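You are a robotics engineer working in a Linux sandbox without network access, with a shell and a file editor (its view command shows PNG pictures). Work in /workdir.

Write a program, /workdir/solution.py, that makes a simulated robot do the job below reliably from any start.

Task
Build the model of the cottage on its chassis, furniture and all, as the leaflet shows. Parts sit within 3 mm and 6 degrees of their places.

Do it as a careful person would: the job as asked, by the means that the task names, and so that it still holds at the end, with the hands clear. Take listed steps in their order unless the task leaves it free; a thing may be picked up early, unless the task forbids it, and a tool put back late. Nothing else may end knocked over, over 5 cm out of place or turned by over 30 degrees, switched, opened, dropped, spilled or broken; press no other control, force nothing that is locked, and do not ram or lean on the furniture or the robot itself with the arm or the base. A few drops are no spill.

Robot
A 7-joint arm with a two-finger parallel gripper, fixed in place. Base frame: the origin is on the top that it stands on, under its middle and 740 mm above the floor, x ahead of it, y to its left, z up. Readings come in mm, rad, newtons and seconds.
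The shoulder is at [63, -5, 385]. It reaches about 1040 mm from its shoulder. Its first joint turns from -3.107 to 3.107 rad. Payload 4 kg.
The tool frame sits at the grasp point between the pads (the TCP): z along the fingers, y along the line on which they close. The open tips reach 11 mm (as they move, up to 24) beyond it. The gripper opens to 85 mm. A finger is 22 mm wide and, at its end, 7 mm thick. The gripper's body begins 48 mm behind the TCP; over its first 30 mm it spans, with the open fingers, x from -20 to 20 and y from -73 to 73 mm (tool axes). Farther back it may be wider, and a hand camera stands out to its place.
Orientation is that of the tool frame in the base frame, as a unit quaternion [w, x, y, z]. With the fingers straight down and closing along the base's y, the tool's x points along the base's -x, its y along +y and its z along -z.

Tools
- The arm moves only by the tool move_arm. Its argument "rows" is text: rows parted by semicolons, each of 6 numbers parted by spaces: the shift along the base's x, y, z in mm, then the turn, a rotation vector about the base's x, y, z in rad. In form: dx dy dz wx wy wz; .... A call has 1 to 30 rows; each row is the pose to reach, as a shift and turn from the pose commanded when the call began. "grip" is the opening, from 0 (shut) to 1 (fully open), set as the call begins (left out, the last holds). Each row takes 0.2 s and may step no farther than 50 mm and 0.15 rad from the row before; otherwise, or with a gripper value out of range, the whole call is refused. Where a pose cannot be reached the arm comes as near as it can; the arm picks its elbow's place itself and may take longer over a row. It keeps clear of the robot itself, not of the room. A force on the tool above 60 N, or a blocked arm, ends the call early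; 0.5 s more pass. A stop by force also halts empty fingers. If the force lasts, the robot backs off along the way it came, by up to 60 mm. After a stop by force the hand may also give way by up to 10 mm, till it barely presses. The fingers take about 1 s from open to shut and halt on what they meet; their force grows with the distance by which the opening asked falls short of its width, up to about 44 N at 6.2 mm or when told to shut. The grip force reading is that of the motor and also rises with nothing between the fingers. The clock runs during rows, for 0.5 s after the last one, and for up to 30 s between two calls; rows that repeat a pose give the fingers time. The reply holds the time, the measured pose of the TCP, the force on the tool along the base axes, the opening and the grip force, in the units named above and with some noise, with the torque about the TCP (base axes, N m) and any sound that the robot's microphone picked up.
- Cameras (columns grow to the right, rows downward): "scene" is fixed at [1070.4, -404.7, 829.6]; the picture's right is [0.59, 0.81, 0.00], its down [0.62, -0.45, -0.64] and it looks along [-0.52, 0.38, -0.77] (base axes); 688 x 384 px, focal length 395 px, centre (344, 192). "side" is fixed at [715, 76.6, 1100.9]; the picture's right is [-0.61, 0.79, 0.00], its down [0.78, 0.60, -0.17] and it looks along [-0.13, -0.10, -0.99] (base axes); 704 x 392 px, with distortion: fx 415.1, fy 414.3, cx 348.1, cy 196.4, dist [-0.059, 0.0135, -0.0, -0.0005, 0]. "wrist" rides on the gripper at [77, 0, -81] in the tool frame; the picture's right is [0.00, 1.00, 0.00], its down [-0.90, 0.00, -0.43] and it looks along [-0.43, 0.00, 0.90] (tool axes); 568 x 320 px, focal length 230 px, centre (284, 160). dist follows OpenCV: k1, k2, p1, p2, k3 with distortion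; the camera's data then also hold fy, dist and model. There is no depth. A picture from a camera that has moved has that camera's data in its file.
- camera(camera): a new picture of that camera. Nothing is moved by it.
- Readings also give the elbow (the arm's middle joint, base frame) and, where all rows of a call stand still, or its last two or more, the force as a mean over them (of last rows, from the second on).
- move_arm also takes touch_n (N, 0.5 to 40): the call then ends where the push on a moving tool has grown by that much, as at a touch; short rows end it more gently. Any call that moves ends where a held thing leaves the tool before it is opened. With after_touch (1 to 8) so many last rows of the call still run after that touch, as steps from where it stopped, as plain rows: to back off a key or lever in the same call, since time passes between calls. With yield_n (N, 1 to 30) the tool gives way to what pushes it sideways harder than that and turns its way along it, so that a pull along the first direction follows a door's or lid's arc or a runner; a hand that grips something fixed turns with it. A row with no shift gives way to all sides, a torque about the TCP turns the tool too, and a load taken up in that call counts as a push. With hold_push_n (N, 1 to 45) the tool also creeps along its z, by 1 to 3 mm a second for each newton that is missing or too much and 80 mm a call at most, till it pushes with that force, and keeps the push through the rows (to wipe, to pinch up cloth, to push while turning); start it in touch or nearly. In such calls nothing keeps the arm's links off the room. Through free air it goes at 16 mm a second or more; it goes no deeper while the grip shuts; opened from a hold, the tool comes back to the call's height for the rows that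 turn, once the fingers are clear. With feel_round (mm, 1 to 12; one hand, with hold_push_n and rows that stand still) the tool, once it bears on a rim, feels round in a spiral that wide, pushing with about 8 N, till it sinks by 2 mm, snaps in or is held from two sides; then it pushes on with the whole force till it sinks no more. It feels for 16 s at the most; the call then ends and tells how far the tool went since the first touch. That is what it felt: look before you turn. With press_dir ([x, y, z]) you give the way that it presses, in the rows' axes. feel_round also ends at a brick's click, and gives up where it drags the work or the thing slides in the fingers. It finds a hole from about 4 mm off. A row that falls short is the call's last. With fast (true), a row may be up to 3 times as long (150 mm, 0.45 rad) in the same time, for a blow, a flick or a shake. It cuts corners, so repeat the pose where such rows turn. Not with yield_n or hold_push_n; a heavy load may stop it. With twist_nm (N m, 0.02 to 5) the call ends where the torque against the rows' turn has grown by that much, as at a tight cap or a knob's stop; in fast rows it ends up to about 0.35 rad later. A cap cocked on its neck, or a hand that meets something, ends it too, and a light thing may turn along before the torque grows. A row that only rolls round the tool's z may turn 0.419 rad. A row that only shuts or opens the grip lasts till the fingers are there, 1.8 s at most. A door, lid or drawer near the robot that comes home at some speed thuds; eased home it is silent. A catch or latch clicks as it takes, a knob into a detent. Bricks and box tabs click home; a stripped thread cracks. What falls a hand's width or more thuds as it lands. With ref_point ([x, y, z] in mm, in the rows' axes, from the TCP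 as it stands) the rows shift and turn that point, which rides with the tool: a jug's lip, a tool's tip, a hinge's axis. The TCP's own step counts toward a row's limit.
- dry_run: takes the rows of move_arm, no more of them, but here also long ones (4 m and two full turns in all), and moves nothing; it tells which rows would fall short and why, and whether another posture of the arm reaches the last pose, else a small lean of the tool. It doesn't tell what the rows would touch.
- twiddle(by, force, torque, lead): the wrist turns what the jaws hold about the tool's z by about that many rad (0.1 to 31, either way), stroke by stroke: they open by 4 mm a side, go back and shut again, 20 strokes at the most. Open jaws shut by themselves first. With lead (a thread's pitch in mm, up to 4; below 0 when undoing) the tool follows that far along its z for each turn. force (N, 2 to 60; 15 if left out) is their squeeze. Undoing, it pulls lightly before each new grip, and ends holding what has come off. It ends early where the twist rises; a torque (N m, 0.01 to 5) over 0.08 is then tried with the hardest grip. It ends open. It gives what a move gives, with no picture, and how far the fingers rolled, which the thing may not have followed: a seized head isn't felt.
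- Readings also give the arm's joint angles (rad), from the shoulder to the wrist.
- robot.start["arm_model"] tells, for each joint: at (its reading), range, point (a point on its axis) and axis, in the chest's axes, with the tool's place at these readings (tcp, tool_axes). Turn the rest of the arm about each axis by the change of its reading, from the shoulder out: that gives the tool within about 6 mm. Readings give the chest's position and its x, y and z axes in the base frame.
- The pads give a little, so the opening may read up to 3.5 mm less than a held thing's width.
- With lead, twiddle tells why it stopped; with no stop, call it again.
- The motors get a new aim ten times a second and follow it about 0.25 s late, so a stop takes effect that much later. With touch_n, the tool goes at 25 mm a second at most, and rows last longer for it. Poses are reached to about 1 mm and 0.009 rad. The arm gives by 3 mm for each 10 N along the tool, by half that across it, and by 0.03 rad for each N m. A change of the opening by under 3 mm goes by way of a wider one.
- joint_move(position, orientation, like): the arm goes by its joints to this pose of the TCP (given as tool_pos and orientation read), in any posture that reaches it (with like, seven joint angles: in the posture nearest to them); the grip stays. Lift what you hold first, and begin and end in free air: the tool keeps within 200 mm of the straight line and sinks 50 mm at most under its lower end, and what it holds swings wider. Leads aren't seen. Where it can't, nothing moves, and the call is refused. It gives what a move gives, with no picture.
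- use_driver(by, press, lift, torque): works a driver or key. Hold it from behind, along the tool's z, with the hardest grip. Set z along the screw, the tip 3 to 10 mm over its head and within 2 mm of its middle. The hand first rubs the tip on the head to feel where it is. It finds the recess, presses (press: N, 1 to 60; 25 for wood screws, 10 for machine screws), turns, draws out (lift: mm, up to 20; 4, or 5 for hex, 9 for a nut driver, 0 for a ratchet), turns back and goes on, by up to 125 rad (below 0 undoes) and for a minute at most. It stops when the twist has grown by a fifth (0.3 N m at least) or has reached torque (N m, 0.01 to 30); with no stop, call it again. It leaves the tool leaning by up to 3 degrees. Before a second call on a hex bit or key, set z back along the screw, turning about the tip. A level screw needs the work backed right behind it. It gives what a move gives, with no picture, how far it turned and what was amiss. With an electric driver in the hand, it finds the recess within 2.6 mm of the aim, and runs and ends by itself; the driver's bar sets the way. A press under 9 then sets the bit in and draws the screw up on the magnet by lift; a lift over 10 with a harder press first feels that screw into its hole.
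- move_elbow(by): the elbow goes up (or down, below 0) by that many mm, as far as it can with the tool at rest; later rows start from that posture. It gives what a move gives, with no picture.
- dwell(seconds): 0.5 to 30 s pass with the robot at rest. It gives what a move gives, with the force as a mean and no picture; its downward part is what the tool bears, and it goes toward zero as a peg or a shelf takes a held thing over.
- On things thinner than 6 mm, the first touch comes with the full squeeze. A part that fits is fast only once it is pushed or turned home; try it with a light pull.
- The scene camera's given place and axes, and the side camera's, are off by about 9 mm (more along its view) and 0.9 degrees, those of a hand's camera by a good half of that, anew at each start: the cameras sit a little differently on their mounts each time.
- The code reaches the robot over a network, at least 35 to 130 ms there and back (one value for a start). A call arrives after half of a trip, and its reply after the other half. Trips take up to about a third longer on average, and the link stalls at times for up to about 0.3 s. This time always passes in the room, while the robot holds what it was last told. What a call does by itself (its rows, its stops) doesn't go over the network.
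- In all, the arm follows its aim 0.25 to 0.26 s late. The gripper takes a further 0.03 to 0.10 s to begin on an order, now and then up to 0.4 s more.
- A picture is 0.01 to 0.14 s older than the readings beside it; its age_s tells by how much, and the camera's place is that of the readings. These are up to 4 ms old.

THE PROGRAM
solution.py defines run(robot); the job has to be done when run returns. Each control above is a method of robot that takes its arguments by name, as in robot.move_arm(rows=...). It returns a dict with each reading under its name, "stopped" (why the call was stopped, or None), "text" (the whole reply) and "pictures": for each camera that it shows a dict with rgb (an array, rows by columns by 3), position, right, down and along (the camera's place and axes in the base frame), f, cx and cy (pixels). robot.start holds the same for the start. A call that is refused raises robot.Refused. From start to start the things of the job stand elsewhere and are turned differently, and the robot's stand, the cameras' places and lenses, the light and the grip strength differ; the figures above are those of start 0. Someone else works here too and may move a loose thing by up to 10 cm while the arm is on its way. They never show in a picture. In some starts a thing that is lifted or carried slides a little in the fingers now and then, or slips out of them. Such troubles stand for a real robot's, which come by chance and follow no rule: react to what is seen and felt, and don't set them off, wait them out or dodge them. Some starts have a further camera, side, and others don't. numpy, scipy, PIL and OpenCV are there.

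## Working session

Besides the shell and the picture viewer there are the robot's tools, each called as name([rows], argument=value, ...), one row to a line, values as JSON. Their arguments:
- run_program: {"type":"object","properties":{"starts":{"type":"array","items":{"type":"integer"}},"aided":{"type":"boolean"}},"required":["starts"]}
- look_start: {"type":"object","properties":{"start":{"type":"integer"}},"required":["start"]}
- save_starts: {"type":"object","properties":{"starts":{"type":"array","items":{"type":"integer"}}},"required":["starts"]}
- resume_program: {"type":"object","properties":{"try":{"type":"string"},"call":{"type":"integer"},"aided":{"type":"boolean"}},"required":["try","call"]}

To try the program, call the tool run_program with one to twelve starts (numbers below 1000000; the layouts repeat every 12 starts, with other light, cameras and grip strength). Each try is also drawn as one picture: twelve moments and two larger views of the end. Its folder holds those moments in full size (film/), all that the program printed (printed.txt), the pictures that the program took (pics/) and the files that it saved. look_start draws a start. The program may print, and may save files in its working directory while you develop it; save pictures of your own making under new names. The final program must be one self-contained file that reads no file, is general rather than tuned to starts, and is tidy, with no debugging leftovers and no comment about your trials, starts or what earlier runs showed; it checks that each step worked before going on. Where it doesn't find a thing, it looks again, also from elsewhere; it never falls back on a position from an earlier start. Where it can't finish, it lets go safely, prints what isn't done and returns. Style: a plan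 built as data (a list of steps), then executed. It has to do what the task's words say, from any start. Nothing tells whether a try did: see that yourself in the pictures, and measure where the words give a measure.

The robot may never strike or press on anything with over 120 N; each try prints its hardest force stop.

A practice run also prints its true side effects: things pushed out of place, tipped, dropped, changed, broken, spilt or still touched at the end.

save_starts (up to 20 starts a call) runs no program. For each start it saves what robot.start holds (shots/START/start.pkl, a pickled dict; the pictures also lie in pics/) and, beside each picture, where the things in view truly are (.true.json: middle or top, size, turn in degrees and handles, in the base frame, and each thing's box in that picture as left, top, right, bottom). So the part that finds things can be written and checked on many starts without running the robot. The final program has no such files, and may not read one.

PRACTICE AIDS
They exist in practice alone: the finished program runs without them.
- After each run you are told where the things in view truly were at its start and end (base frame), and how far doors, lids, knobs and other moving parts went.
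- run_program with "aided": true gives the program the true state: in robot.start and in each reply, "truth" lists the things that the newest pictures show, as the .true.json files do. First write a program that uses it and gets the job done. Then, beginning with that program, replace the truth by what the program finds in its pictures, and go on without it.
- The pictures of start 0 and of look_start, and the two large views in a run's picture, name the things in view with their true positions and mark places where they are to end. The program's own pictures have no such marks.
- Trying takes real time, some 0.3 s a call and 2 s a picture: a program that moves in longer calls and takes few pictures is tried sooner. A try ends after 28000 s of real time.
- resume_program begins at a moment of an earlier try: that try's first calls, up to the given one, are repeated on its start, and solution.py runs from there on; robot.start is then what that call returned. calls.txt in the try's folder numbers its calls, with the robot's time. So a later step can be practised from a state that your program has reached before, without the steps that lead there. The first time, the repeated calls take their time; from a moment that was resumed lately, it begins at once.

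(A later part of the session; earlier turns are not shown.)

```bash
cd /workdir; cat src/s4_vision.py src/s5_search.py
```

```text
# ---------------------------------------------------------------- pictures

def camera_pose(picture):
    axes = np.array([picture["right"], picture["down"], picture["along"]], float).T
    return pose(picture["position"], Rotation.from_matrix(axes).as_matrix())


class Lens:
    """What all pictures of one camera share: how it sits on its mount, and its colour cast."""

    def __init__(self, mount):
        self.mount = mount
        self.cast = np.zeros(3)


class View:
    """A picture with the pose of what carried the camera, and the parts of the robot that were in front of it."""

    def __init__(self, picture, lens, carrier, cover):
        self.lens, self.carrier, self.covers = lens, carrier, []
        self.focal, self.centre = picture["f"], np.array([picture["cx"], picture["cy"]], float)
        self.light = ((np.asarray(picture["rgb"]) / 255.0) ** 2.2).astype(np.float32)
        self.size = np.array(self.light.shape[1::-1])
        self.free = np.ones(self.light.shape[:2], np.uint8)
        self.cover(cover)

    def cover(self, body):
        self.covers.append(body)
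        self.blot(self.free, body)

    @property
    def pose(self):
        return self.carrier @ self.lens.mount

    @property
    def eye(self):
        return self.pose[:3, 3]

    def grain(self):
        """For each pixel: the doubled direction of a level edge there, as long as it is strong, and the sharpness."""
        smooth = cv2.GaussianBlur(np.log(self.light + 0.02), (0, 0), 0.7)
        gx, gy = cv2.Sobel(smooth, -1, 1, 0) / 8, cv2.Sobel(smooth, -1, 0, 1) / 8
        channel = (gx ** 2 + gy ** 2).argmax(2)[..., None]
        gx, gy = [np.take_along_axis(g, channel, 2)[..., 0] for g in (gx, gy)]
        x, y = np.meshgrid(*[(np.arange(n) + 0.5 - c) / self.focal for n, c in zip(self.size, self.centre)])
        normal = np.dstack([gx, gy, -gx * x - gy * y]) @ (self.pose[0, :3] + 1j * self.pose[1, :3])
        power = gx ** 2 + gy ** 2
        steepness = (-unit(np.dstack([x, y, np.ones_like(x)])) @ self.pose[2, :3]).clip(0)
        return (np.complex64((normal / (np.abs(normal) + 1e-9)) ** 2 * power / (power + 0.07 ** 2)),
                np.float32((steepness * self.focal / self.eye[2]) ** 2))

    def pixels(self, points):
        q = apply(inverse(self.pose), points)
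        return q[..., :2] / np.maximum(q[..., 2:], 1.0) * self.focal + self.centre

    def rays(self, uv):
        return unit(np.c_[(uv - self.centre) / self.focal, np.ones(len(uv))]) @ self.pose[:3, :3].T

    def blot(self, mask, body):
        """Clear the pixels of a mask that a body takes up, and a few around them."""
        for solid in body.shape.solids:
            outline = cv2.convexHull(self.pixels(apply(body.pose, solid.corners)).clip(-9e3, 9e3).astype(np.int32))
            cv2.fillConvexPoly(mask, outline, 0)
            cv2.polylines(mask, [outline], True, 0, 4)

    def inside(self, uv, margin=5):
        return ((uv > margin) & (uv < self.size - margin)).all(-1)

    def shows(self, points):
        uv = self.pixels(points)
        return self.inside(uv) & (lookup(self.free, uv) > 0)


def lookup(image, uv):
    u, v = [np.clip(uv[..., i], 0, image.shape[1 - i] - 1).astype(np.intp) for i in (0, 1)]
    return image[v, u]


@dataclass
class Edges:
    """Points on a shape's edges and where one view shows them, measured across the edge."""
    points: np.ndarray
    found: np.ndarray
    across: np.ndarray
    weight: np.ndarray


def find_edges(view, body, radius, others=()):
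    shape, T = body.shape, body.pose
    picked, before, after = shape.clear_edges(body.local(view.eye), view.focal)
    points, tangents = apply(T, shape.points[picked]), shape.tangents[picked] @ T[:3, :3].T
    uv = view.pixels(points)
    along = view.pixels(points + tangents * shape.spacing / 2) - uv
    keep = view.inside(uv, radius + 3) & (np.linalg.norm(along, axis=1) > 0.6)
    side = np.cross(points - view.eye, tangents) * 2.5 / view.focal
    for other, sign in itertools.product([*view.covers, *others], (1, -1)):
        keep[keep] = ~other.hides(view.eye, (points + sign * side)[keep])
    brighter = ((before == "hole").astype(int) - (after == "hole"))[keep]
    points, uv, along = shape.points[picked][keep], uv[keep], along[keep]
    across = unit(np.c_[-along[:, 1], along[:, 0]])
    if not len(points):
        return Edges(points, uv, across, np.zeros(0))
    offsets = np.arange(-radius - 1.5, radius + 1.51, 0.25)
    grid = uv[:, None] + offsets[:, None] * across[:, None] - 0.5
    profile = np.mean([cv2.remap(view.light, (grid + share * along[:, None]).astype(np.float32), None, cv2.INTER_LINEAR)
                       for share in (-0.7, -0.35, 0, 0.35, 0.7)], axis=0)
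    change, offsets = profile[:, 6:] - profile[:, :-6], offsets[3:-3]
    step = np.linalg.norm(change, axis=2) * (change.sum(2) * brighter[:, None] >= 0)
    contrast = step / (np.linalg.norm(profile[:, 6:] + profile[:, :-6], axis=2) / 2 + 0.02)
    peak = np.zeros(step.shape, bool)
    peak[:, 1:-1] = (step[:, 1:-1] >= step[:, 2:]) & (step[:, 1:-1] > step[:, :-2])
    contrast = np.minimum(contrast, 0.6) * peak
    rows, best = np.arange(len(step)), (contrast * np.exp(-0.8 * (offsets / radius) ** 2)).argmax(1)
    crest = np.clip(step - 0.7 * step[rows, best, None], 0, None) * (np.abs(offsets - offsets[best, None]) < 1.1)
    offset = crest @ offsets / (crest.sum(1) + 1e-9)
    return Edges(points, uv + offset[:, None] * across, across, np.clip((contrast[rows, best] - 0.08) / 0.25, 0, 1))


def misfit(view, edges, T, frame):
    """Pixel errors of the edges, and their rates for a nudge of the body (in a frame) and of the camera."""
    camera = view.pose
    points = apply(T, edges.points)
    q = apply(inverse(camera), points)
    error = ((view.pixels(points) - edges.found) * edges.across).sum(1)
    rate = np.c_[edges.across, -(edges.across * q[:, :2]).sum(1) / q[:, 2]] * view.focal / q[:, 2:]
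    turned = rate @ camera[:3, :3].T @ frame[:3, :3]
    return error, np.c_[turned, np.cross(apply(inverse(frame), points), turned)], -np.c_[rate, np.cross(q, rate)]


def robust(error, edges, scale):
    return edges.weight ** 2 / (1 + (error / scale) ** 2) ** 2


ON_TABLE = (10, 10, 0, 0, 0, 10)


@dataclass
class Fit:
    """A fitted pose, the share of the expected edges that were found there, and how many were expected."""
    pose: np.ndarray
    share: float
    count: int


def fit(views, body, others=(), slack=ON_TABLE, frame=None, radii=(4, 2.5, 1.5)):
    """Move a body onto its edges in the views; slack is how far (mm, degrees) it may be off along a frame's axes."""
    frame = body.pose if frame is None else frame
    spread = np.r_[slack[:3], np.radians(slack[3:])]
    T, moved = body.pose, np.zeros(6)
    for radius in radii:
        edges = [find_edges(view, Body(body.shape, T), radius, others) for view in views]
        for scale in (radius, radius / 2, radius / 3, radius / 3):
            normal, pull = np.eye(6), -moved
            for view, seen in zip(views, edges):
                error, rates, _ = misfit(view, seen, T, frame)
                weighted = (rates * spread).T * robust(error, seen, scale)
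                normal, pull = normal + weighted @ (rates * spread), pull - weighted @ error
            moved = moved + np.linalg.solve(normal, pull)
            T = frame @ nudge(moved * spread) @ inverse(frame) @ body.pose
    hits = np.concatenate([seen.weight * np.exp(-(misfit(view, seen, T, frame)[0] / 0.8) ** 2)
                           for view, seen in zip(views, edges)])
    return Fit(T, hits.sum() / (len(hits) + 5), len(hits))


def calibrate(views, shape, guesses):
    """Fit the camera's mount together with the pose of a body on the table, from a guess of it for each view."""
    lens, T = views[0].lens, flat(*guesses[0][:2, 3], 0, yaw_of(guesses[0]))
    spread = np.r_[100, 100, 0, 0, 0, 1, 10, 10, 10, 0.02, 0.02, 0.02]
    for radius in (2.5, 2.5, 1.5, 1.5):
        edges = [find_edges(view, Body(shape, guess), radius) for view, guess in zip(views, guesses)]
        for scale in (50, 10, 2, 1, 0.5, 0.5):
            normal, pull = np.eye(12), np.zeros(12)
            for view, seen in zip(views, edges):
                error, *rates = misfit(view, seen, T, T)
                rates = np.hstack(rates) * spread
                weighted = rates.T * robust(error, seen, scale)
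                normal, pull = normal + weighted @ rates, pull - weighted @ error
            change = np.linalg.solve(normal, pull) * spread
            T, lens.mount = T @ nudge(change[:6]), lens.mount @ nudge(change[6:])
        guesses = [T] * len(views)
    return fit(views, Body(shape, T), radii=(1.5,))

# ---------------------------------------------------------------- finding things by their paints and outlines

# Middle and spread of each paint in (warmth, greenness, brightness): logarithms, relative to the deck's wood.
PAINTS = {
    "table": ((-1.15, -0.10, -0.70), (0.15, 0.08, 0.42)),
    "wood": ((-0.02, 0.01, -0.50), (0.18, 0.08, 1.10)),
    "gravel": ((-0.55, -0.02, -0.50), (0.22, 0.08, 0.90)),
    "hole": ((-0.50, -0.10, -3.40), (1.20, 0.40, 1.30)),
    "white": ((-0.97, -0.08, 0.20), (0.18, 0.08, 0.75)),
    "counter": ((0.05, 0.03, -1.70), (0.35, 0.10, 0.60)),
    "blue": ((-2.70, -0.14, -0.90), (0.50, 0.18, 0.80)),
    "brown": ((0.60, -0.05, -1.50), (0.35, 0.10, 1.10)),
    "orange": ((1.30, 0.09, -1.30), (0.40, 0.13, 1.10)),
    "tile": ((-0.24, -0.29, -2.00), (0.35, 0.10, 0.95)),
    "stone": ((-0.83, -0.07, -1.60), (0.28, 0.08, 0.85)),
    "dark": ((-1.10, -0.13, -2.80), (0.35, 0.12, 1.20)),
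    "green": ((-0.65, 0.38, -2.00), (0.40, 0.22, 1.00)),
    "lime": ((-0.92, 0.36, -0.55), (0.22, 0.12, 0.80)),
    "beige": ((-0.38, 0.00, -0.10), (0.18, 0.08, 0.80)),
    "cream": ((-0.45, -0.01, -0.20), (0.24, 0.08, 0.85)),
}
STILL = np.zeros((1, 3))


def tones(light):
    red, green, blue = np.moveaxis(np.log(light + 0.003), -1, 0)
    return np.stack([red - blue, green - (red + blue) / 2, green], -1)


def balance(views, chassis):
    """Set a camera's colour cast from the bare deck of the porch."""
    points = apply(chassis, lattice(30, 10) * (0.5, 1, 0) + (125, 0, DECK))
    seen = [lookup(view.light, view.pixels(points[view.shows(points)])) for view in views]
    views[0].lens.cast = np.median(tones(np.vstack(seen)), axis=0)


def lattice(reach, step, axes=np.eye(3)[:2]):
    ticks = np.arange(-reach, reach + 1e-6, step)
    return np.array(list(itertools.product(ticks, ticks))) @ axes


class Canvas:
    """A view as evidence for one shape, without the pixels that other bodies take up."""

    def __init__(self, view, shape, others=()):
        self.view = view
        self.names = sorted(set(shape.paints) & set(PAINTS))
        self.layer_of = np.array([self.names.index(paint) if paint in self.names else -1 for paint in shape.paints])
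        self.free = view.free.copy()
        for body in others:
            view.blot(self.free, body)
        self.free[[0, -1]] = self.free[:, [0, -1]] = 0

    def layers(self):
        """For each paint, how much more a pixel is like it than like the table; last, how unlike all of them."""
        tone = tones(self.view.light) - np.float32(self.view.lens.cast)
        table, *likes = [np.exp(-0.5 * (((tone - middle) / spread) ** 2).sum(-1))
                         for middle, spread in np.float32([PAINTS[name] for name in ["table", *self.names]])]
        inner = [2 * like / (like + table + 0.15) - 1 for like in likes]
        return np.stack([*inner, -np.max(inner, axis=0)], -1)

    def samples(self, body, count):
        """Points on the body and just around its outline as this view shows it, with their layers and weights."""
        view = self.view
        corners = view.pixels(apply(body.pose, body.shape.corners))
        low, high = corners.min(0).clip(-50, view.size), corners.max(0).clip(0, view.size + 50)
        step = max(np.sqrt(np.prod(high - low) / count), 1.0)
        grid = np.stack(np.meshgrid(*[np.arange(a - 2.5 * step, b + 2.5 * step, step) for a, b in zip(low, high)]), -1)
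        rays = view.rays(grid.reshape(-1, 2))
        depth, face = body.shape.cast(body.local(view.eye), rays @ body.pose[:3, :3])
        layer = self.layer_of[face]
        hit = (face >= 0).reshape(grid.shape[:2]).astype(np.uint8)
        around = (cv2.dilate(hit, np.ones((5, 5), np.uint8)) > hit).ravel()
        layer[around], depth[around] = len(self.names), np.linalg.norm(body.middle - view.eye)
        keep = layer >= 0
        weight = np.bincount(layer[keep])[layer[keep]] ** -0.25
        return view.eye + rays[keep] * depth[keep, None], layer[keep], weight / max(weight.sum(), 1e-9)

    def judge(self, body, shifts, count):
        """The evidence for the body at each shift, and the share of it that this view shows there."""
        points, layer, weight = self.samples(body, count)
        uv = self.view.pixels(points + shifts[:, None]).clip(0, self.view.size - 1).astype(np.intp)
        free = self.free[uv[..., 1], uv[..., 0]] * weight
        return (self.layers[uv[..., 1], uv[..., 0], layer] * free).sum(1), free.sum(1)


def scan(canvases, shape, poses, shifts=STILL, count=400):
    """Of these poses and shifts, how well the paints agree (-1 to 1) at the best one, and that pose."""
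    results = []
    for T in poses:
        evidence, shown = np.sum([canvas.judge(Body(shape, T), shifts, count) for canvas in canvases], axis=0)
        scores = evidence / (shown + 0.3)
        results.append((scores.max(), shifted(T, shifts[scores.argmax()])))
    return max(results, key=lambda result: result[0])


@dataclass
class Area:
    """A rectangle of the table: ranges along the x and y of a pose."""
    frame: np.ndarray
    xs: tuple
    ys: tuple

    def points(self, step, z):
        return apply(self.frame, [(x, y, z) for x in np.arange(*self.xs, step) for y in np.arange(*self.ys, step)])


def around(point, reach):
    return Area(flat(*point[:2]), (-reach, reach), (-reach, reach))


def grain_at_levels(canvases, frame, size, cell, levels):
    """The views' mean edge directions on level planes, in the cells of a grid that starts at the frame."""
    total = np.zeros((len(levels), size[1], size[0], 3), np.float32)
    for canvas in canvases:
        view = canvas.view
        grain, sharpness = view.grain
        turned = grain * np.complex64(np.exp(-2j * np.radians(yaw_of(frame))))
        layers = np.dstack([turned.real, turned.imag, np.ones_like(sharpness)]) * (sharpness * canvas.free)[..., None]
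        layers = cv2.GaussianBlur(layers, (0, 0), max(0.4 * cell * view.focal / view.eye[2], 0.7))
        lens = np.array([[view.focal, 0, view.centre[0] - 0.5], [0, view.focal, view.centre[1] - 0.5], [0, 0, 1]])
        for plan, z in zip(total, levels):
            to_picture = lens @ (inverse(view.pose) @ raised(frame, z))[:3, [0, 1, 3]] * (cell, cell, 1)
            plan += cv2.warpPerspective(layers, to_picture, size, flags=cv2.INTER_LINEAR | cv2.WARP_INVERSE_MAP)
    return np.complex64((total[..., 0] + 1j * total[..., 1]) / (total[..., 2] + 0.1 * np.percentile(total[0, ..., 2], 90) + 1e-6))


def outlines(canvases, shape, rest, area, symmetry, count):
    """The poses in an area where the edges that a resting shape shows from above best follow those in the views."""
    rest = pose(-apply(rest, shape.middle) * (1, 1, 0)) @ rest
    picked = shape.clear_edges(apply(inverse(rest), (0, 0, 1e5)), 2e5)[0]
    points, tangents = apply(rest, shape.points[picked]), shape.tangents[picked] @ rest[:3, :3].T
    heading = unit(tangents[:, :2]) @ (1, 1j)
    lengthwise = (np.abs(heading.real) > np.abs(heading.imag)).astype(int)
    doubled = -heading ** 2 / np.bincount(lengthwise)[lengthwise] / 2
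    radius = np.hypot(points[:, 0], points[:, 1]).max()
    cell = 1.5 + radius / 30
    tier = np.unique(np.round(points[:, 2] / cell / 1.5), return_inverse=True)[1]
    levels = np.bincount(tier, points[:, 2]) / np.bincount(tier)
    half = int(radius / cell) + 1
    frame = area.frame @ pose((area.xs[0] - half * cell, area.ys[0] - half * cell, 0))
    across, down = [int((b - a) / cell) + 1 for a, b in (area.xs, area.ys)]
    size = tuple(fft.next_fast_len(n + 2 * half) for n in (across, down))
    spectra = fft.fft2(grain_at_levels(canvases, frame, size, cell, levels))
    yaws = np.linspace(0, 360 / symmetry, int(4.5 * radius / cell / symmetry) + 1, endpoint=False)
    scores = []
    for yaw in yaws:
        cells = np.round(points @ about("z", yaw)[:2].T / cell)
        in_x, in_y = [np.exp(np.complex64(2j * np.pi * np.outer(at, fft.fftfreq(n)))) for at, n in zip(cells.T, size)]
        in_x *= np.conj(doubled * np.exp(2j * np.radians(yaw)))[:, None]
        product = sum(spectrum * (in_y[tier == k].T @ in_x[tier == k]) for k, spectrum in enumerate(spectra))
        scores.append(fft.ifft2(product).real[half:half + down, half:half + across])
    scores = np.array(scores)
    spread = np.array([cv2.dilate(score, np.ones((5, 5), np.uint8)) for score in scores])
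    peaks = np.argwhere(scores == functools.reduce(np.maximum, (np.roll(spread, by, 0) for by in range(-2, 3))))
    peaks = peaks[np.argsort(-scores[tuple(peaks.T)], kind="stable")[:count]]
    return [(scores[k, j, i], frame @ flat((i + half) * cell, (j + half) * cell, 0, yaws[k]) @ rest) for k, j, i in peaks]


@dataclass
class Find:
    """A pose with how well the paints and the edges agree there."""
    pose: np.ndarray
    paints: float
    edges: float

    @property
    def score(self):
        return self.paints + self.edges


def best_views(canvases, middle, count):
    def cost(canvas):
        shown = lookup(canvas.free, canvas.view.pixels(middle + lattice(15, 15))).mean()
        return np.linalg.norm(canvas.view.eye - middle) / canvas.view.focal / (shown + 1e-3)
    ranked = sorted(canvases, key=cost)
    return [canvas for canvas in ranked[:count] if cost(canvas) < 2 * cost(ranked[0])]


def settle(canvases, body, others, slack=ON_TABLE, radii=(5, 2.5, 1.5)):
    """Fit a roughly placed body to its edges, and rate the result."""
    fitted = fit([canvas.view for canvas in canvases], body, others, slack, pose(body.middle), radii)
    return Find(fitted.pose, scan(canvases, body.shape, [fitted.pose])[0], fitted.share)


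def search(views, shape, area, others=(), symmetry=1):
    """The best matches for a shape that stands upright on the table somewhere in the area."""
    canvases = [Canvas(view, shape, others) for view in views]
    rough = []
    for score, T in outlines(canvases, shape, np.eye(4), area, symmetry, 30):
        body = Body(shape, T)
        if all(body.clearance(other) > -6 for other in others):
            near = best_views(canvases, body.middle, 3)
            rough.append((2 * score + scan(near, shape, [T])[0], near, body))
    finds = [settle(near, body, others) for _, near, body in sorted(rough, key=lambda item: -item[0])[:5]]
    return sorted(finds, key=lambda find: -find.score)


def match_print(view, poses, shifts):
    """Of these poses and shifts of the leaflet, how well its print correlates with the view at best, and where."""
    x, y = [grid.ravel() for grid in np.meshgrid(np.arange(-204, 205, 12.0), np.arange(6, 295, 12.0))]
    model = -sum(dark * np.exp(-(((x - u) / a) ** 2 + ((y - v) / b) ** 2) ** 2) for u, v, a, b, dark in BLOTS)
    brightness = cv2.GaussianBlur(np.log(view.light[..., 1] + 0.01), (0, 0), 1.5)
    results = []
    for T in poses:
        uv = view.pixels(apply(T @ PAGE, np.c_[x, y, 0 * x]) + shifts[:, None])
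        shown = view.inside(uv) & (lookup(view.free, uv) > 0)
        seen, meant = [unit((values - (values * shown).sum(1, keepdims=True) / (shown.sum(1, keepdims=True) + 1e-6)) * shown)
                       for values in (lookup(brightness, uv), model)]
        scores = (seen * meant).sum(1) * np.minimum(shown.mean(1) / 0.7, 1)
        results.append((scores.max(), shifted(T, shifts[scores.argmax()])))
    return max(results, key=lambda result: result[0])


def resting_poses(shape):
    """The poses in which a shape can lie on the table."""
    planes = np.unique(ConvexHull(shape.corners - shape.middle).equations.round(3) + 0.0, axis=0)
    rests = []
    for *normal, offset in planes:
        exits = -planes[:, 3] / np.maximum(planes[:, :3] @ normal, 1e-6)
        if np.sort(exits)[1] > -offset * 1.005:
            R = Rotation.align_vectors([[0, 0, -1]], [normal])[0].as_matrix()
            rests.append(pose((0, 0, -(shape.corners @ R[2]).min()), R))
    return rests
```

```bash
cd /workdir; cat src/s6_arm.py src/s7_plans.py
```

```text
# ---------------------------------------------------------------- the arm

FULL_OPENING = 85.0
STRETCH = (256.0, 724.0)


def line(A, B, step=40.0, turning=7.5):
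    """Poses along the straight way from A to B, without A."""
    mm, degrees = gap(A, B)
    count = int(np.ceil(max(mm / step, degrees / turning, 1)))
    turn = rotvec(B[:3, :3] @ A[:3, :3].T)
    return [pose(A[:3, 3] + (B[:3, 3] - A[:3, 3]) * t, rotation(turn * t) @ A[:3, :3])
            for t in np.arange(1, count + 1) / count]


def through(*poses, step=40.0):
    return [T for A, B in zip(poses, poses[1:]) if max(gap(A, B)) > 1e-3 for T in line(A, B, step)]


class Arm:
    """The arm with its hand and camera; aim is the pose last commanded, held a body in the tool frame."""

    def __init__(self, robot):
        self.robot, self.reply = robot, robot.start
        self.aim, self.exact = self.now, False
        self.held, self.held_width = None, 0.0
        self.lens = Lens(MOUNT)
        model = robot.start["arm_model"]
        joints = np.array(model["point"]) + robot.start["chest position"]
        self.shoulder = np.r_[joints[0, :2], joints[1, 2]]
        self.hand = np.linalg.norm(np.subtract(model["tcp"], model["point"][5]))
        self.upper, self.fore = [np.linalg.norm(joints[i + 2] - joints[i]) for i in (1, 3)]

    @property
    def now(self):
        w, x, y, z = self.reply["orientation"]
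        return pose(self.reply["tool_pos"], Rotation.from_quat([x, y, z, w]).as_matrix())

    @property
    def opening(self):
        return float(self.reply["grip_width"])

    def polar(self, T):
        """A tool pose as the wrist's bearing and radius, the TCP's height, the lean (two angles) and the roll."""
        wrist = T[:3, 3] - self.hand * T[:3, 2] - self.shoulder
        bearing = np.degrees(np.arctan2(wrist[1], wrist[0]))
        R = about("z", -bearing) @ T[:3, :3]
        lean = unit(np.cross([0, 0, -1], R[:, 2])) * np.arccos(np.clip(-R[2, 2], -1, 1))
        roll = wrap(180 + yaw_of(rotation(-lean) @ R @ DOWN))
        return np.array([bearing, np.hypot(*wrist[:2]), T[2, 3], lean[0], lean[1], roll])

    def unpolar(self, values):
        """The tool pose for such values, drawn in or pushed out to where the wrist can be."""
        bearing, radius, height, lean_x, lean_y, roll = values
        R = about("z", bearing) @ rotation([lean_x, lean_y, 0]) @ about("z", roll - 180) @ DOWN
        level = height - self.hand * R[2, 2] - self.shoulder[2]
        radius = np.clip(radius, *np.sqrt(np.maximum(np.square(STRETCH) - level ** 2, 150 ** 2)))
        return at_height(pose(self.shoulder + about("z", bearing)[:, 0] * radius + self.hand * R[:, 2], R), height)

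    def reaches(self, T):
        """Whether the stretch of the arm and the bend of the wrist stay inside their ranges."""
        wrist = T[:3, 3] - self.hand * T[:3, 2] - self.shoulder
        stretch, radius = np.linalg.norm(wrist), np.hypot(*wrist[:2])
        if not STRETCH[0] < stretch < STRETCH[1]:
            return False
        rise = np.arctan2(wrist[2], radius) - np.arccos((self.fore ** 2 + stretch ** 2 - self.upper ** 2)
                                                        / (2 * self.fore * stretch))
        forearm = np.r_[np.cos(rise) * wrist[:2] / radius, np.sin(rise)]
        bend = np.degrees(np.arccos(np.clip(forearm @ T[:3, 2], -1, 1)))
        return bend < 110

    def swing(self, A, B):
        """Poses on the way from A to B that goes round the shoulder and keeps the last joint in range."""
        a, b = self.polar(A), self.polar(B)
        fine = [self.unpolar(a + (b - a) * t) for t in np.linspace(0, 1, 11)]
        mm, degrees = np.max([gap(P, Q) for P, Q in zip(fine, fine[1:])], axis=0) * 10
        count = int(np.ceil(max(mm / 40, degrees / 7.5, 1)))
        return [self.unpolar(a + (b - a) * t) for t in np.arange(1, count) / count] + [B]

    def lifted(self, T, height):
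        return T if T[2, 3] >= height else self.unpolar(self.polar(at_height(T, height)))

    def rows(self, poses):
        steps = [np.r_[T[:3, 3] - self.aim[:3, 3], rotvec(T[:3, :3] @ self.aim[:3, :3].T)] for T in poses]
        return ";".join(" ".join(f"{value:.5f}" for value in step) for step in steps)

    def note(self, reply):
        self.reply = reply
        if self.held and (abs(self.opening - self.held_width) > 3 or "left the tool" in (reply["stopped"] or "")):
            self.held, self.aim, self.exact = None, self.now, False
            raise Trouble("it slipped from the fingers")

    def follow(self, poses, opening=None, **options):
        """Move through the poses; False if the arm stopped early or fell short."""
        if opening is not None:
            options["grip"] = float(np.clip(opening / FULL_OPENING, 0, 1))
        poses = [T for A, B in zip([self.aim, *poses], poses) for T in line(A, B, 48, 8.4)]
        for first in range(0, len(poses), 28):
            batch = poses[first:first + 28]
            self.note(self.robot.move_arm(rows=self.rows(batch), **options))
            short = self.reply["stopped"] or "out of reach" in self.reply["text"]
            if short and not {"touch_n", "feel_round"} & set(options): trace("SHORT", self.reply["text"].split("\n")[-1])  # dev
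            if short or "hold_push_n" in options:
                self.aim, self.exact = self.now, False
                return not short
            self.aim = batch[-1]
        return True

    def go(self, *poses, step=40.0, **options):
        """Move along straight lines and come to rest."""
        return self.follow(through(self.aim, *poses, step=step) + [poses[-1]] * 2, **options)

    def set_fingers(self, opening):
        self.follow([self.aim], opening=opening)

    def settle(self, within=0.8):
        """In free air, go onto the aim by the joints: that ends closer than rows do, also after a move by feel."""
        if not self.exact or gap(self.now, self.aim)[0] > within:
            x, y, z, w = Rotation.from_matrix(self.aim[:3, :3]).as_quat().tolist()
            with contextlib.suppress(self.robot.Refused):
                self.note(self.robot.joint_move(position=self.aim[:3, 3].tolist(), orientation=[w, x, y, z],
                                                like=list(self.reply["joint angles"])))
                self.exact = True

    def look(self):
        picture = self.robot.camera(camera="wrist")["pictures"]["wrist"]
        carrier = pose(self.reply["tool_pos"], camera_pose(picture)[:3, :3] @ MOUNT[:3, :3].T)
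        return View(picture, self.lens, carrier, Body(fingers(round(self.opening)), carrier))

    def look_from_outside(self):
        picture = self.robot.camera(camera="scene")["pictures"]["scene"]
        return View(picture, Lens(camera_pose(picture)), np.eye(4), Body(hand(round(self.opening)), self.now))

# ---------------------------------------------------------------- what stands on the table, and ways to take it

HOVER = 70.0
RISES = (15, 25, 35, 45, 60, 80, 105)
WIDEST = 79.0
MOST_LEAN = 70.0


@dataclass(eq=False)
class Thing:
    """Something on the table, with the parts that stand in it (by name, as bodies in its frame)."""
    shape: Shape
    pose: np.ndarray
    symmetry: int = 1
    riders: dict = field(default_factory=dict)

    def rider(self, name):
        return Body(self.riders[name].shape, self.pose @ self.riders[name].pose)

    def pieces(self, *without):
        return [Body(self.shape, self.pose)] + [self.rider(name) for name in self.riders if name not in without]

    def whole(self):
        return Body(joined(self.shape, *self.riders.values()), self.pose)


def room(movers, bodies):
    """The least clearance between any of the moving bodies and the table or any other body."""
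    lowest = min(mover.bounds[0][2] for mover in movers)
    return min([lowest] + [mover.clearance(body) for mover in movers for body in bodies])


def backed(T, by):
    return shifted(T, -by * T[:3, 2])


def turned(T, degrees, centre):
    """The pose turned round the upright through a point."""
    return flat(*centre[:2], 0, degrees) @ pose((-centre[0], -centre[1], 0)) @ T


def twins(T, symmetry):
    """The poses in which a part looks as it does in this one."""
    return [T @ flat(0, 0, 0, yaw) for yaw in range(0, 360, 360 // symmetry)]


def nearest_twin(T, symmetry, to):
    return min(twins(T, symmetry), key=lambda twin: gap(twin, to)[1])


def lean_of(tool):
    return np.degrees(np.arccos(np.clip(-tool[2, 2], -1, 1)))


@dataclass(eq=False)
class Hold:
    """A way to hold a part: the tool's pose in the part's frame, the width between the pads, how much wider they
    open for it, and the angle by which the closing fingers turn the part where it stands."""
    tool: np.ndarray
    width: float
    cost: float
    spare: float = 16.0
    skew: float = 0.0

    @property
    def wide(self):
        return int(min(self.width + self.spare + abs(self.skew), FULL_OPENING))

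    @property
    def loose(self):
        return int(min(self.width + 6, FULL_OPENING))

    def aligned(self, part):
        return turned(part.pose, self.skew, part.middle) if self.skew else part.pose

    def grasp(self, part):
        return self.aligned(part) @ self.tool

    def centred(self, seen):
        """A part's pose in the tool frame, with only those departures from this hold that the pads allow."""
        off = seen @ self.tool
        return nudge(np.r_[off[:3, 3] * (1, 0, 1), rotvec(off) * (0, 1, 0)]) @ inverse(self.tool)


def tool_axes(axis, flip, lean):
    """The tool's axes in a part's frame, with the pads closing along one of the part's axes."""
    closing = {"x": about("z", 90), "y": np.eye(3), "z": about("x", 90)}[axis]
    return closing @ about("z", flip) @ about("y", lean) @ DOWN


@functools.lru_cache(maxsize=None)
def holds(kind):
    """The holds with which a part can be set into its place."""
    found = []
    for grip, flip, lean in itertools.product(kind.grips, (0, 180), range(-60, 61, 5)):
        R = tool_axes(grip.axis, flip, lean)
        tips = np.array([grip.x, grip.y, grip.tips + 11 * abs(np.sin(np.radians(lean)))]) + 8 * R[:, 2] * (1, 1, 0)
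        found += [Hold(twin @ pose(tips - R[:, 2] * tip_reach(grip.width), R), grip.width, grip.cost)
                  for twin in twins(np.eye(4), 4)[:1 + (kind.symmetry == 4)]]
    return found


def pinches(kind):
    """Points round which the pads may meet opposite faces of a part, each with the axis and the width."""
    shape = kind.shape
    yield from ((np.array([grip.x, grip.y, grip.tips + 8]), grip.axis, grip.width) for grip in kind.grips)
    size = shape.high - shape.low
    ticks = [np.linspace(10 - span / 2, span / 2 - 10, 3 + 2 * (span > 100)) if span > 22 else [0] for span in size]
    for k in np.flatnonzero(size <= WIDEST):
        for shift in itertools.product(*[[0] if i == k else along for i, along in enumerate(ticks)]):
            yield shape.middle + shift, "xyz"[k], size[k]


@functools.lru_cache(maxsize=None)
def odd_holds(kind):
    """Holds from all round, for a part that has fallen over."""
    pad = np.array([(x, 0, z) for x in np.arange(-10, 11, 2.0) for z in np.arange(-23, 0, 2.0)])
    found = []
    for (point, axis, width), lean, bite in itertools.product(pinches(kind), range(0, 360, 15), (8, 2, -1, -4, -8)):
        R = tool_axes(axis, 0, lean)
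        tips = pose(point + R[:, 2] * bite, R)
        touch = np.all([kind.shape.distance(apply(tips, pad + (0, side * (width / 2 - 2.1), 0))) < 0
                        for side in (1, -1)], axis=0)
        if touch.sum() >= 5:
            lever = np.linalg.norm(np.cross(apply(tips, pad[touch].mean(0)) - kind.shape.middle, R[:, 1]))
            found += [Hold(backed(tips, tip_reach(width)) @ flat(0, 0, 0, flip), width,
                           10 + lever / 4 + 150 / touch.sum(), spare=11) for flip in (0, 180)]
    return found


def rests(shape):
    """The poses in which a part can be stood on the table, each with the quarter turns it takes to right it."""
    size = shape.high - shape.low
    for k, degrees in ((0, 0), (0, 90), (0, -90), (1, 90), (1, -90)):
        R = about("xy"[k], degrees)
        corners = (shape.corners - shape.middle) @ R.T
        feet = corners[corners[:, 2] < corners[:, 2].min() + 0.5, :2]
        if not degrees or min(*feet.max(0), *-feet.min(0)) > 2:
            yield bool(degrees) + bool(degrees and size[k] > WIDEST), pose((0, 0, -corners[:, 2].min()) - R @ shape.middle, R)


@dataclass(eq=False)
class Carry:
    """How a part gets from where it lies to a goal: the hold, the shifts that lift it free, its end pose."""
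    hold: Hold
    lift: list
    goal: np.ndarray
    relay: bool = False


class Planner:
    """Finds carries for a part among the other bodies: to one of its goal poses, or first to a stop on the table."""

    def __init__(self, arm, kind, part, goals, bodies, table):
        self.arm, self.kind, self.part, self.goals, self.bodies = arm, kind, part, goals, bodies
        self.table = ConvexHull(table).equations
        self.rests = list(rests(kind.shape))
        for name in ("room_to_take", "room_to_leave", "way_out", "stops", "leads_on"):
            setattr(self, name, functools.lru_cache(maxsize=None)(getattr(self, name)))

    def plan(self):
        return self.direct(self.part, 32) or self.relay() or self.direct(self.part, np.inf)

    def room_to_take(self, part, hold):
        """The hand's clearance on its way to a hold; 0 where it has too little, or does not reach."""
        grasp, least = hold.grasp(part), np.inf
        if not (self.arm.reaches(grasp) and self.arm.reaches(backed(grasp, HOVER))):
            return 0
        for by, bodies in ((0, []), (0, [part]), (0, self.bodies), (25, [part, *self.bodies]), (HOVER, self.bodies)):
            least = min(least, room([Body(hand(hold.wide), backed(grasp, by))], bodies))
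            if least < 1.8:
                return 0
        return least * (room([Body(hand(int(hold.width)), grasp)], self.bodies) > 0.5)

    def room_to_leave(self, end, hold):
        """The hand's clearance where it lets go of a part and backs off; 0 where it has too little."""
        release, least = end.pose @ hold.tool, np.inf
        if not all(self.arm.reaches(raised(release, rise)) for rise in (0, 45, 90)):
            return 0
        for T in (release, raised(release, 30), backed(release, 30), backed(release, HOVER)):
            least = min(least, room([Body(hand(hold.loose), T)], self.bodies))
            if least < 1.5:
                return 0
        return least

    def way_out(self, part, hold):
        """The shifts that lead the held part up from among its neighbours, stepping aside where need be, or None."""
        needs = [min(3, part.clearance(body) - 1) for body in self.bodies]
        queue, seen = [(0, [(0, 0, 0)])], set()
        while queue and len(seen) < 150:
            effort, way = heapq.heappop(queue)
            x, y, level = way[-1]
            if way[-1] in seen:
                continue
            seen.add(way[-1])
            moved = Body(part.shape, shifted(hold.aligned(part), (x, y, RISES[level])))
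            tool = moved.pose @ hold.tool
            if ((level > 4 or self.arm.reaches(tool)) and room([Body(hand(int(hold.width)), tool)], self.bodies) > 2
                    and all(moved.clearance(body) > (3 if x or y else need) for body, need in zip(self.bodies, needs))):
                if level == len(RISES) - 1:
                    return [np.array([x, y, RISES[level]]) for x, y, level in way if level <= 4]
                heapq.heappush(queue, (effort - 1, way + [(x, y, level + 1)]))
                for dx, dy in ((15, 0), (-15, 0), (0, 15), (0, -15)) if level <= 4 else ():
                    heapq.heappush(queue, (effort + 1, way + [(x + dx, y + dy, level)]))
        return None

    def strain(self, part, hold, end):
        """What a carry costs for its tight places and for the turning of the wrist; inf where it is not open."""
        least = self.room_to_leave(end, hold)
        least = least and min(least, self.room_to_take(part, hold))
        if not least or self.way_out(part, hold) is None:
            return np.inf
        rolls = np.array([self.arm.polar(T)[5] for T in (self.arm.aim, hold.grasp(part), end.pose @ hold.tool)])
        return (3 * max(6 - least, 0) + 0.2 * np.linalg.norm(self.way_out(part, hold)[-1][:2])
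                + 0.004 * np.abs(np.diff(rolls)).sum() + 0.3 * (np.abs(rolls[1:]) - 160).clip(0).sum())

    def offers(self, part, some_holds, ends):
        """Pairs of a hold and an end pose (given with a cost of its own), in order of cost and lean."""
        found = []
        for hold in some_holds:
            first = lean_of(hold.grasp(part))
            for cost, T in ends if first <= MOST_LEAN else ():
                if (last := lean_of(T @ hold.tool)) <= MOST_LEAN:
                    found.append((cost + hold.cost + 0.2 * (first + last), hold, T))
        return sorted(found, key=lambda offer: offer[0])

    def direct(self, part, limit):
        """The cheapest carry straight to a goal, or None if there is none under the limit."""
        best = None
        for price, hold, _ in self.offers(part, holds(self.kind), [(0, self.goals[0].pose)]):
            for goal in self.goals:
                if price < limit and (cost := price + self.strain(part, hold, goal)) < limit:
                    limit, best = cost, Carry(hold, self.way_out(part, hold), goal.pose)
        return best

    def stops(self, index):
        """The part in one of its rests, on the roomiest spots of the table, turned all ways."""
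        shape, spots = self.kind.shape, self.arm.shoulder * (1, 1, 0) + lattice(725, 25)
        inside = -(spots[:, :2] @ self.table[:, :2].T + self.table[:, 2]).max(1)
        free = np.min([body.distance(spots + (0, 0, z)) for body in self.bodies for z in (8, 80)], axis=0)
        merit = (np.minimum(free, 80) + np.minimum(inside, 30) - 0.05 * np.linalg.norm(spots - self.part.middle, axis=1)
                 - 0.1 * np.abs(np.linalg.norm((spots - self.arm.shoulder)[:, :2], axis=1) - 520))
        merit[(inside < 5) | (free < 15)] = -np.inf
        found = []
        for _ in range(8):
            spot = spots[merit.argmax()]
            merit[np.linalg.norm(spots - spot, axis=1) < 55] = -np.inf
            for yaw in range(0, 360, 30):
                stop = Body(shape, flat(*spot[:2], 0, yaw_of(self.goals[0].pose) + yaw) @ self.rests[index][1])
                outside = (stop.cloud[:, :2] @ self.table[:, :2].T + self.table[:, 2]).max()
                if outside < 15 and all(stop.clearance(body) > 12 for body in self.bodies):
                    found.append(stop)
        return found

    def turnings(self, part, below):
        """The holds that can be had on a part, each with a rest under some rank in which it can set the part down."""
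        options = [*holds(self.kind), *(odd_holds(self.kind) if part.pose[2, 2] < 0.99 else ())]
        if part.pose[2, 2] > 0.99 and part.bounds[0][2] < 2:
            options += [replace(hold, skew=skew, cost=hold.cost + 0.6 * abs(skew))
                        for hold in options for skew in (12, -12, 24, -24)]
        ends = [(60 * rank, rest) for rank, rest in self.rests if rank < below]
        for _, hold, rest in self.offers(part, options, ends):
            if room([Body(hand(hold.loose), rest @ hold.tool)], []) > 1.5 and self.room_to_take(part, hold):
                yield hold, next(index for index, (_, T) in enumerate(self.rests) if T is rest)

    def leads_on(self, stop, rank):
        """Whether the part can be brought on from a stop: to a goal, or to a more upright rest."""
        return bool(next(self.turnings(stop, rank), None) if rank else self.direct(stop, 32))

    def relay(self):
        """A carry to the most upright stop on the table that leads on, or None."""
        part, tries = self.part, collections.Counter()
        for hold, index in self.turnings(part, 1 if part.pose[2, 2] > 0.99 else 3):
            tries[index] += 1
            stops = [(self.strain(part, hold, stop), stop) for stop in self.stops(index)] if tries[index] <= 8 else []
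            for cost, stop in sorted(stops, key=lambda item: item[0])[:12]:
                if cost < np.inf and self.leads_on(stop, self.rests[index][0]):
                    return Carry(hold, self.way_out(part, hold), stop.pose, relay=True)
        return None

    def stop_for(self, hold):
        """An upright pose on the table for the part that is in the hand, or None."""
        stops = [stop for stop in self.stops(0) if self.room_to_leave(stop, hold) > 3]
        stops.sort(key=lambda stop: len(self.arm.swing(self.arm.aim, stop.pose @ hold.tool)))
        return next((stop.pose for stop in stops[:24] if self.leads_on(stop, 0)), None)
```

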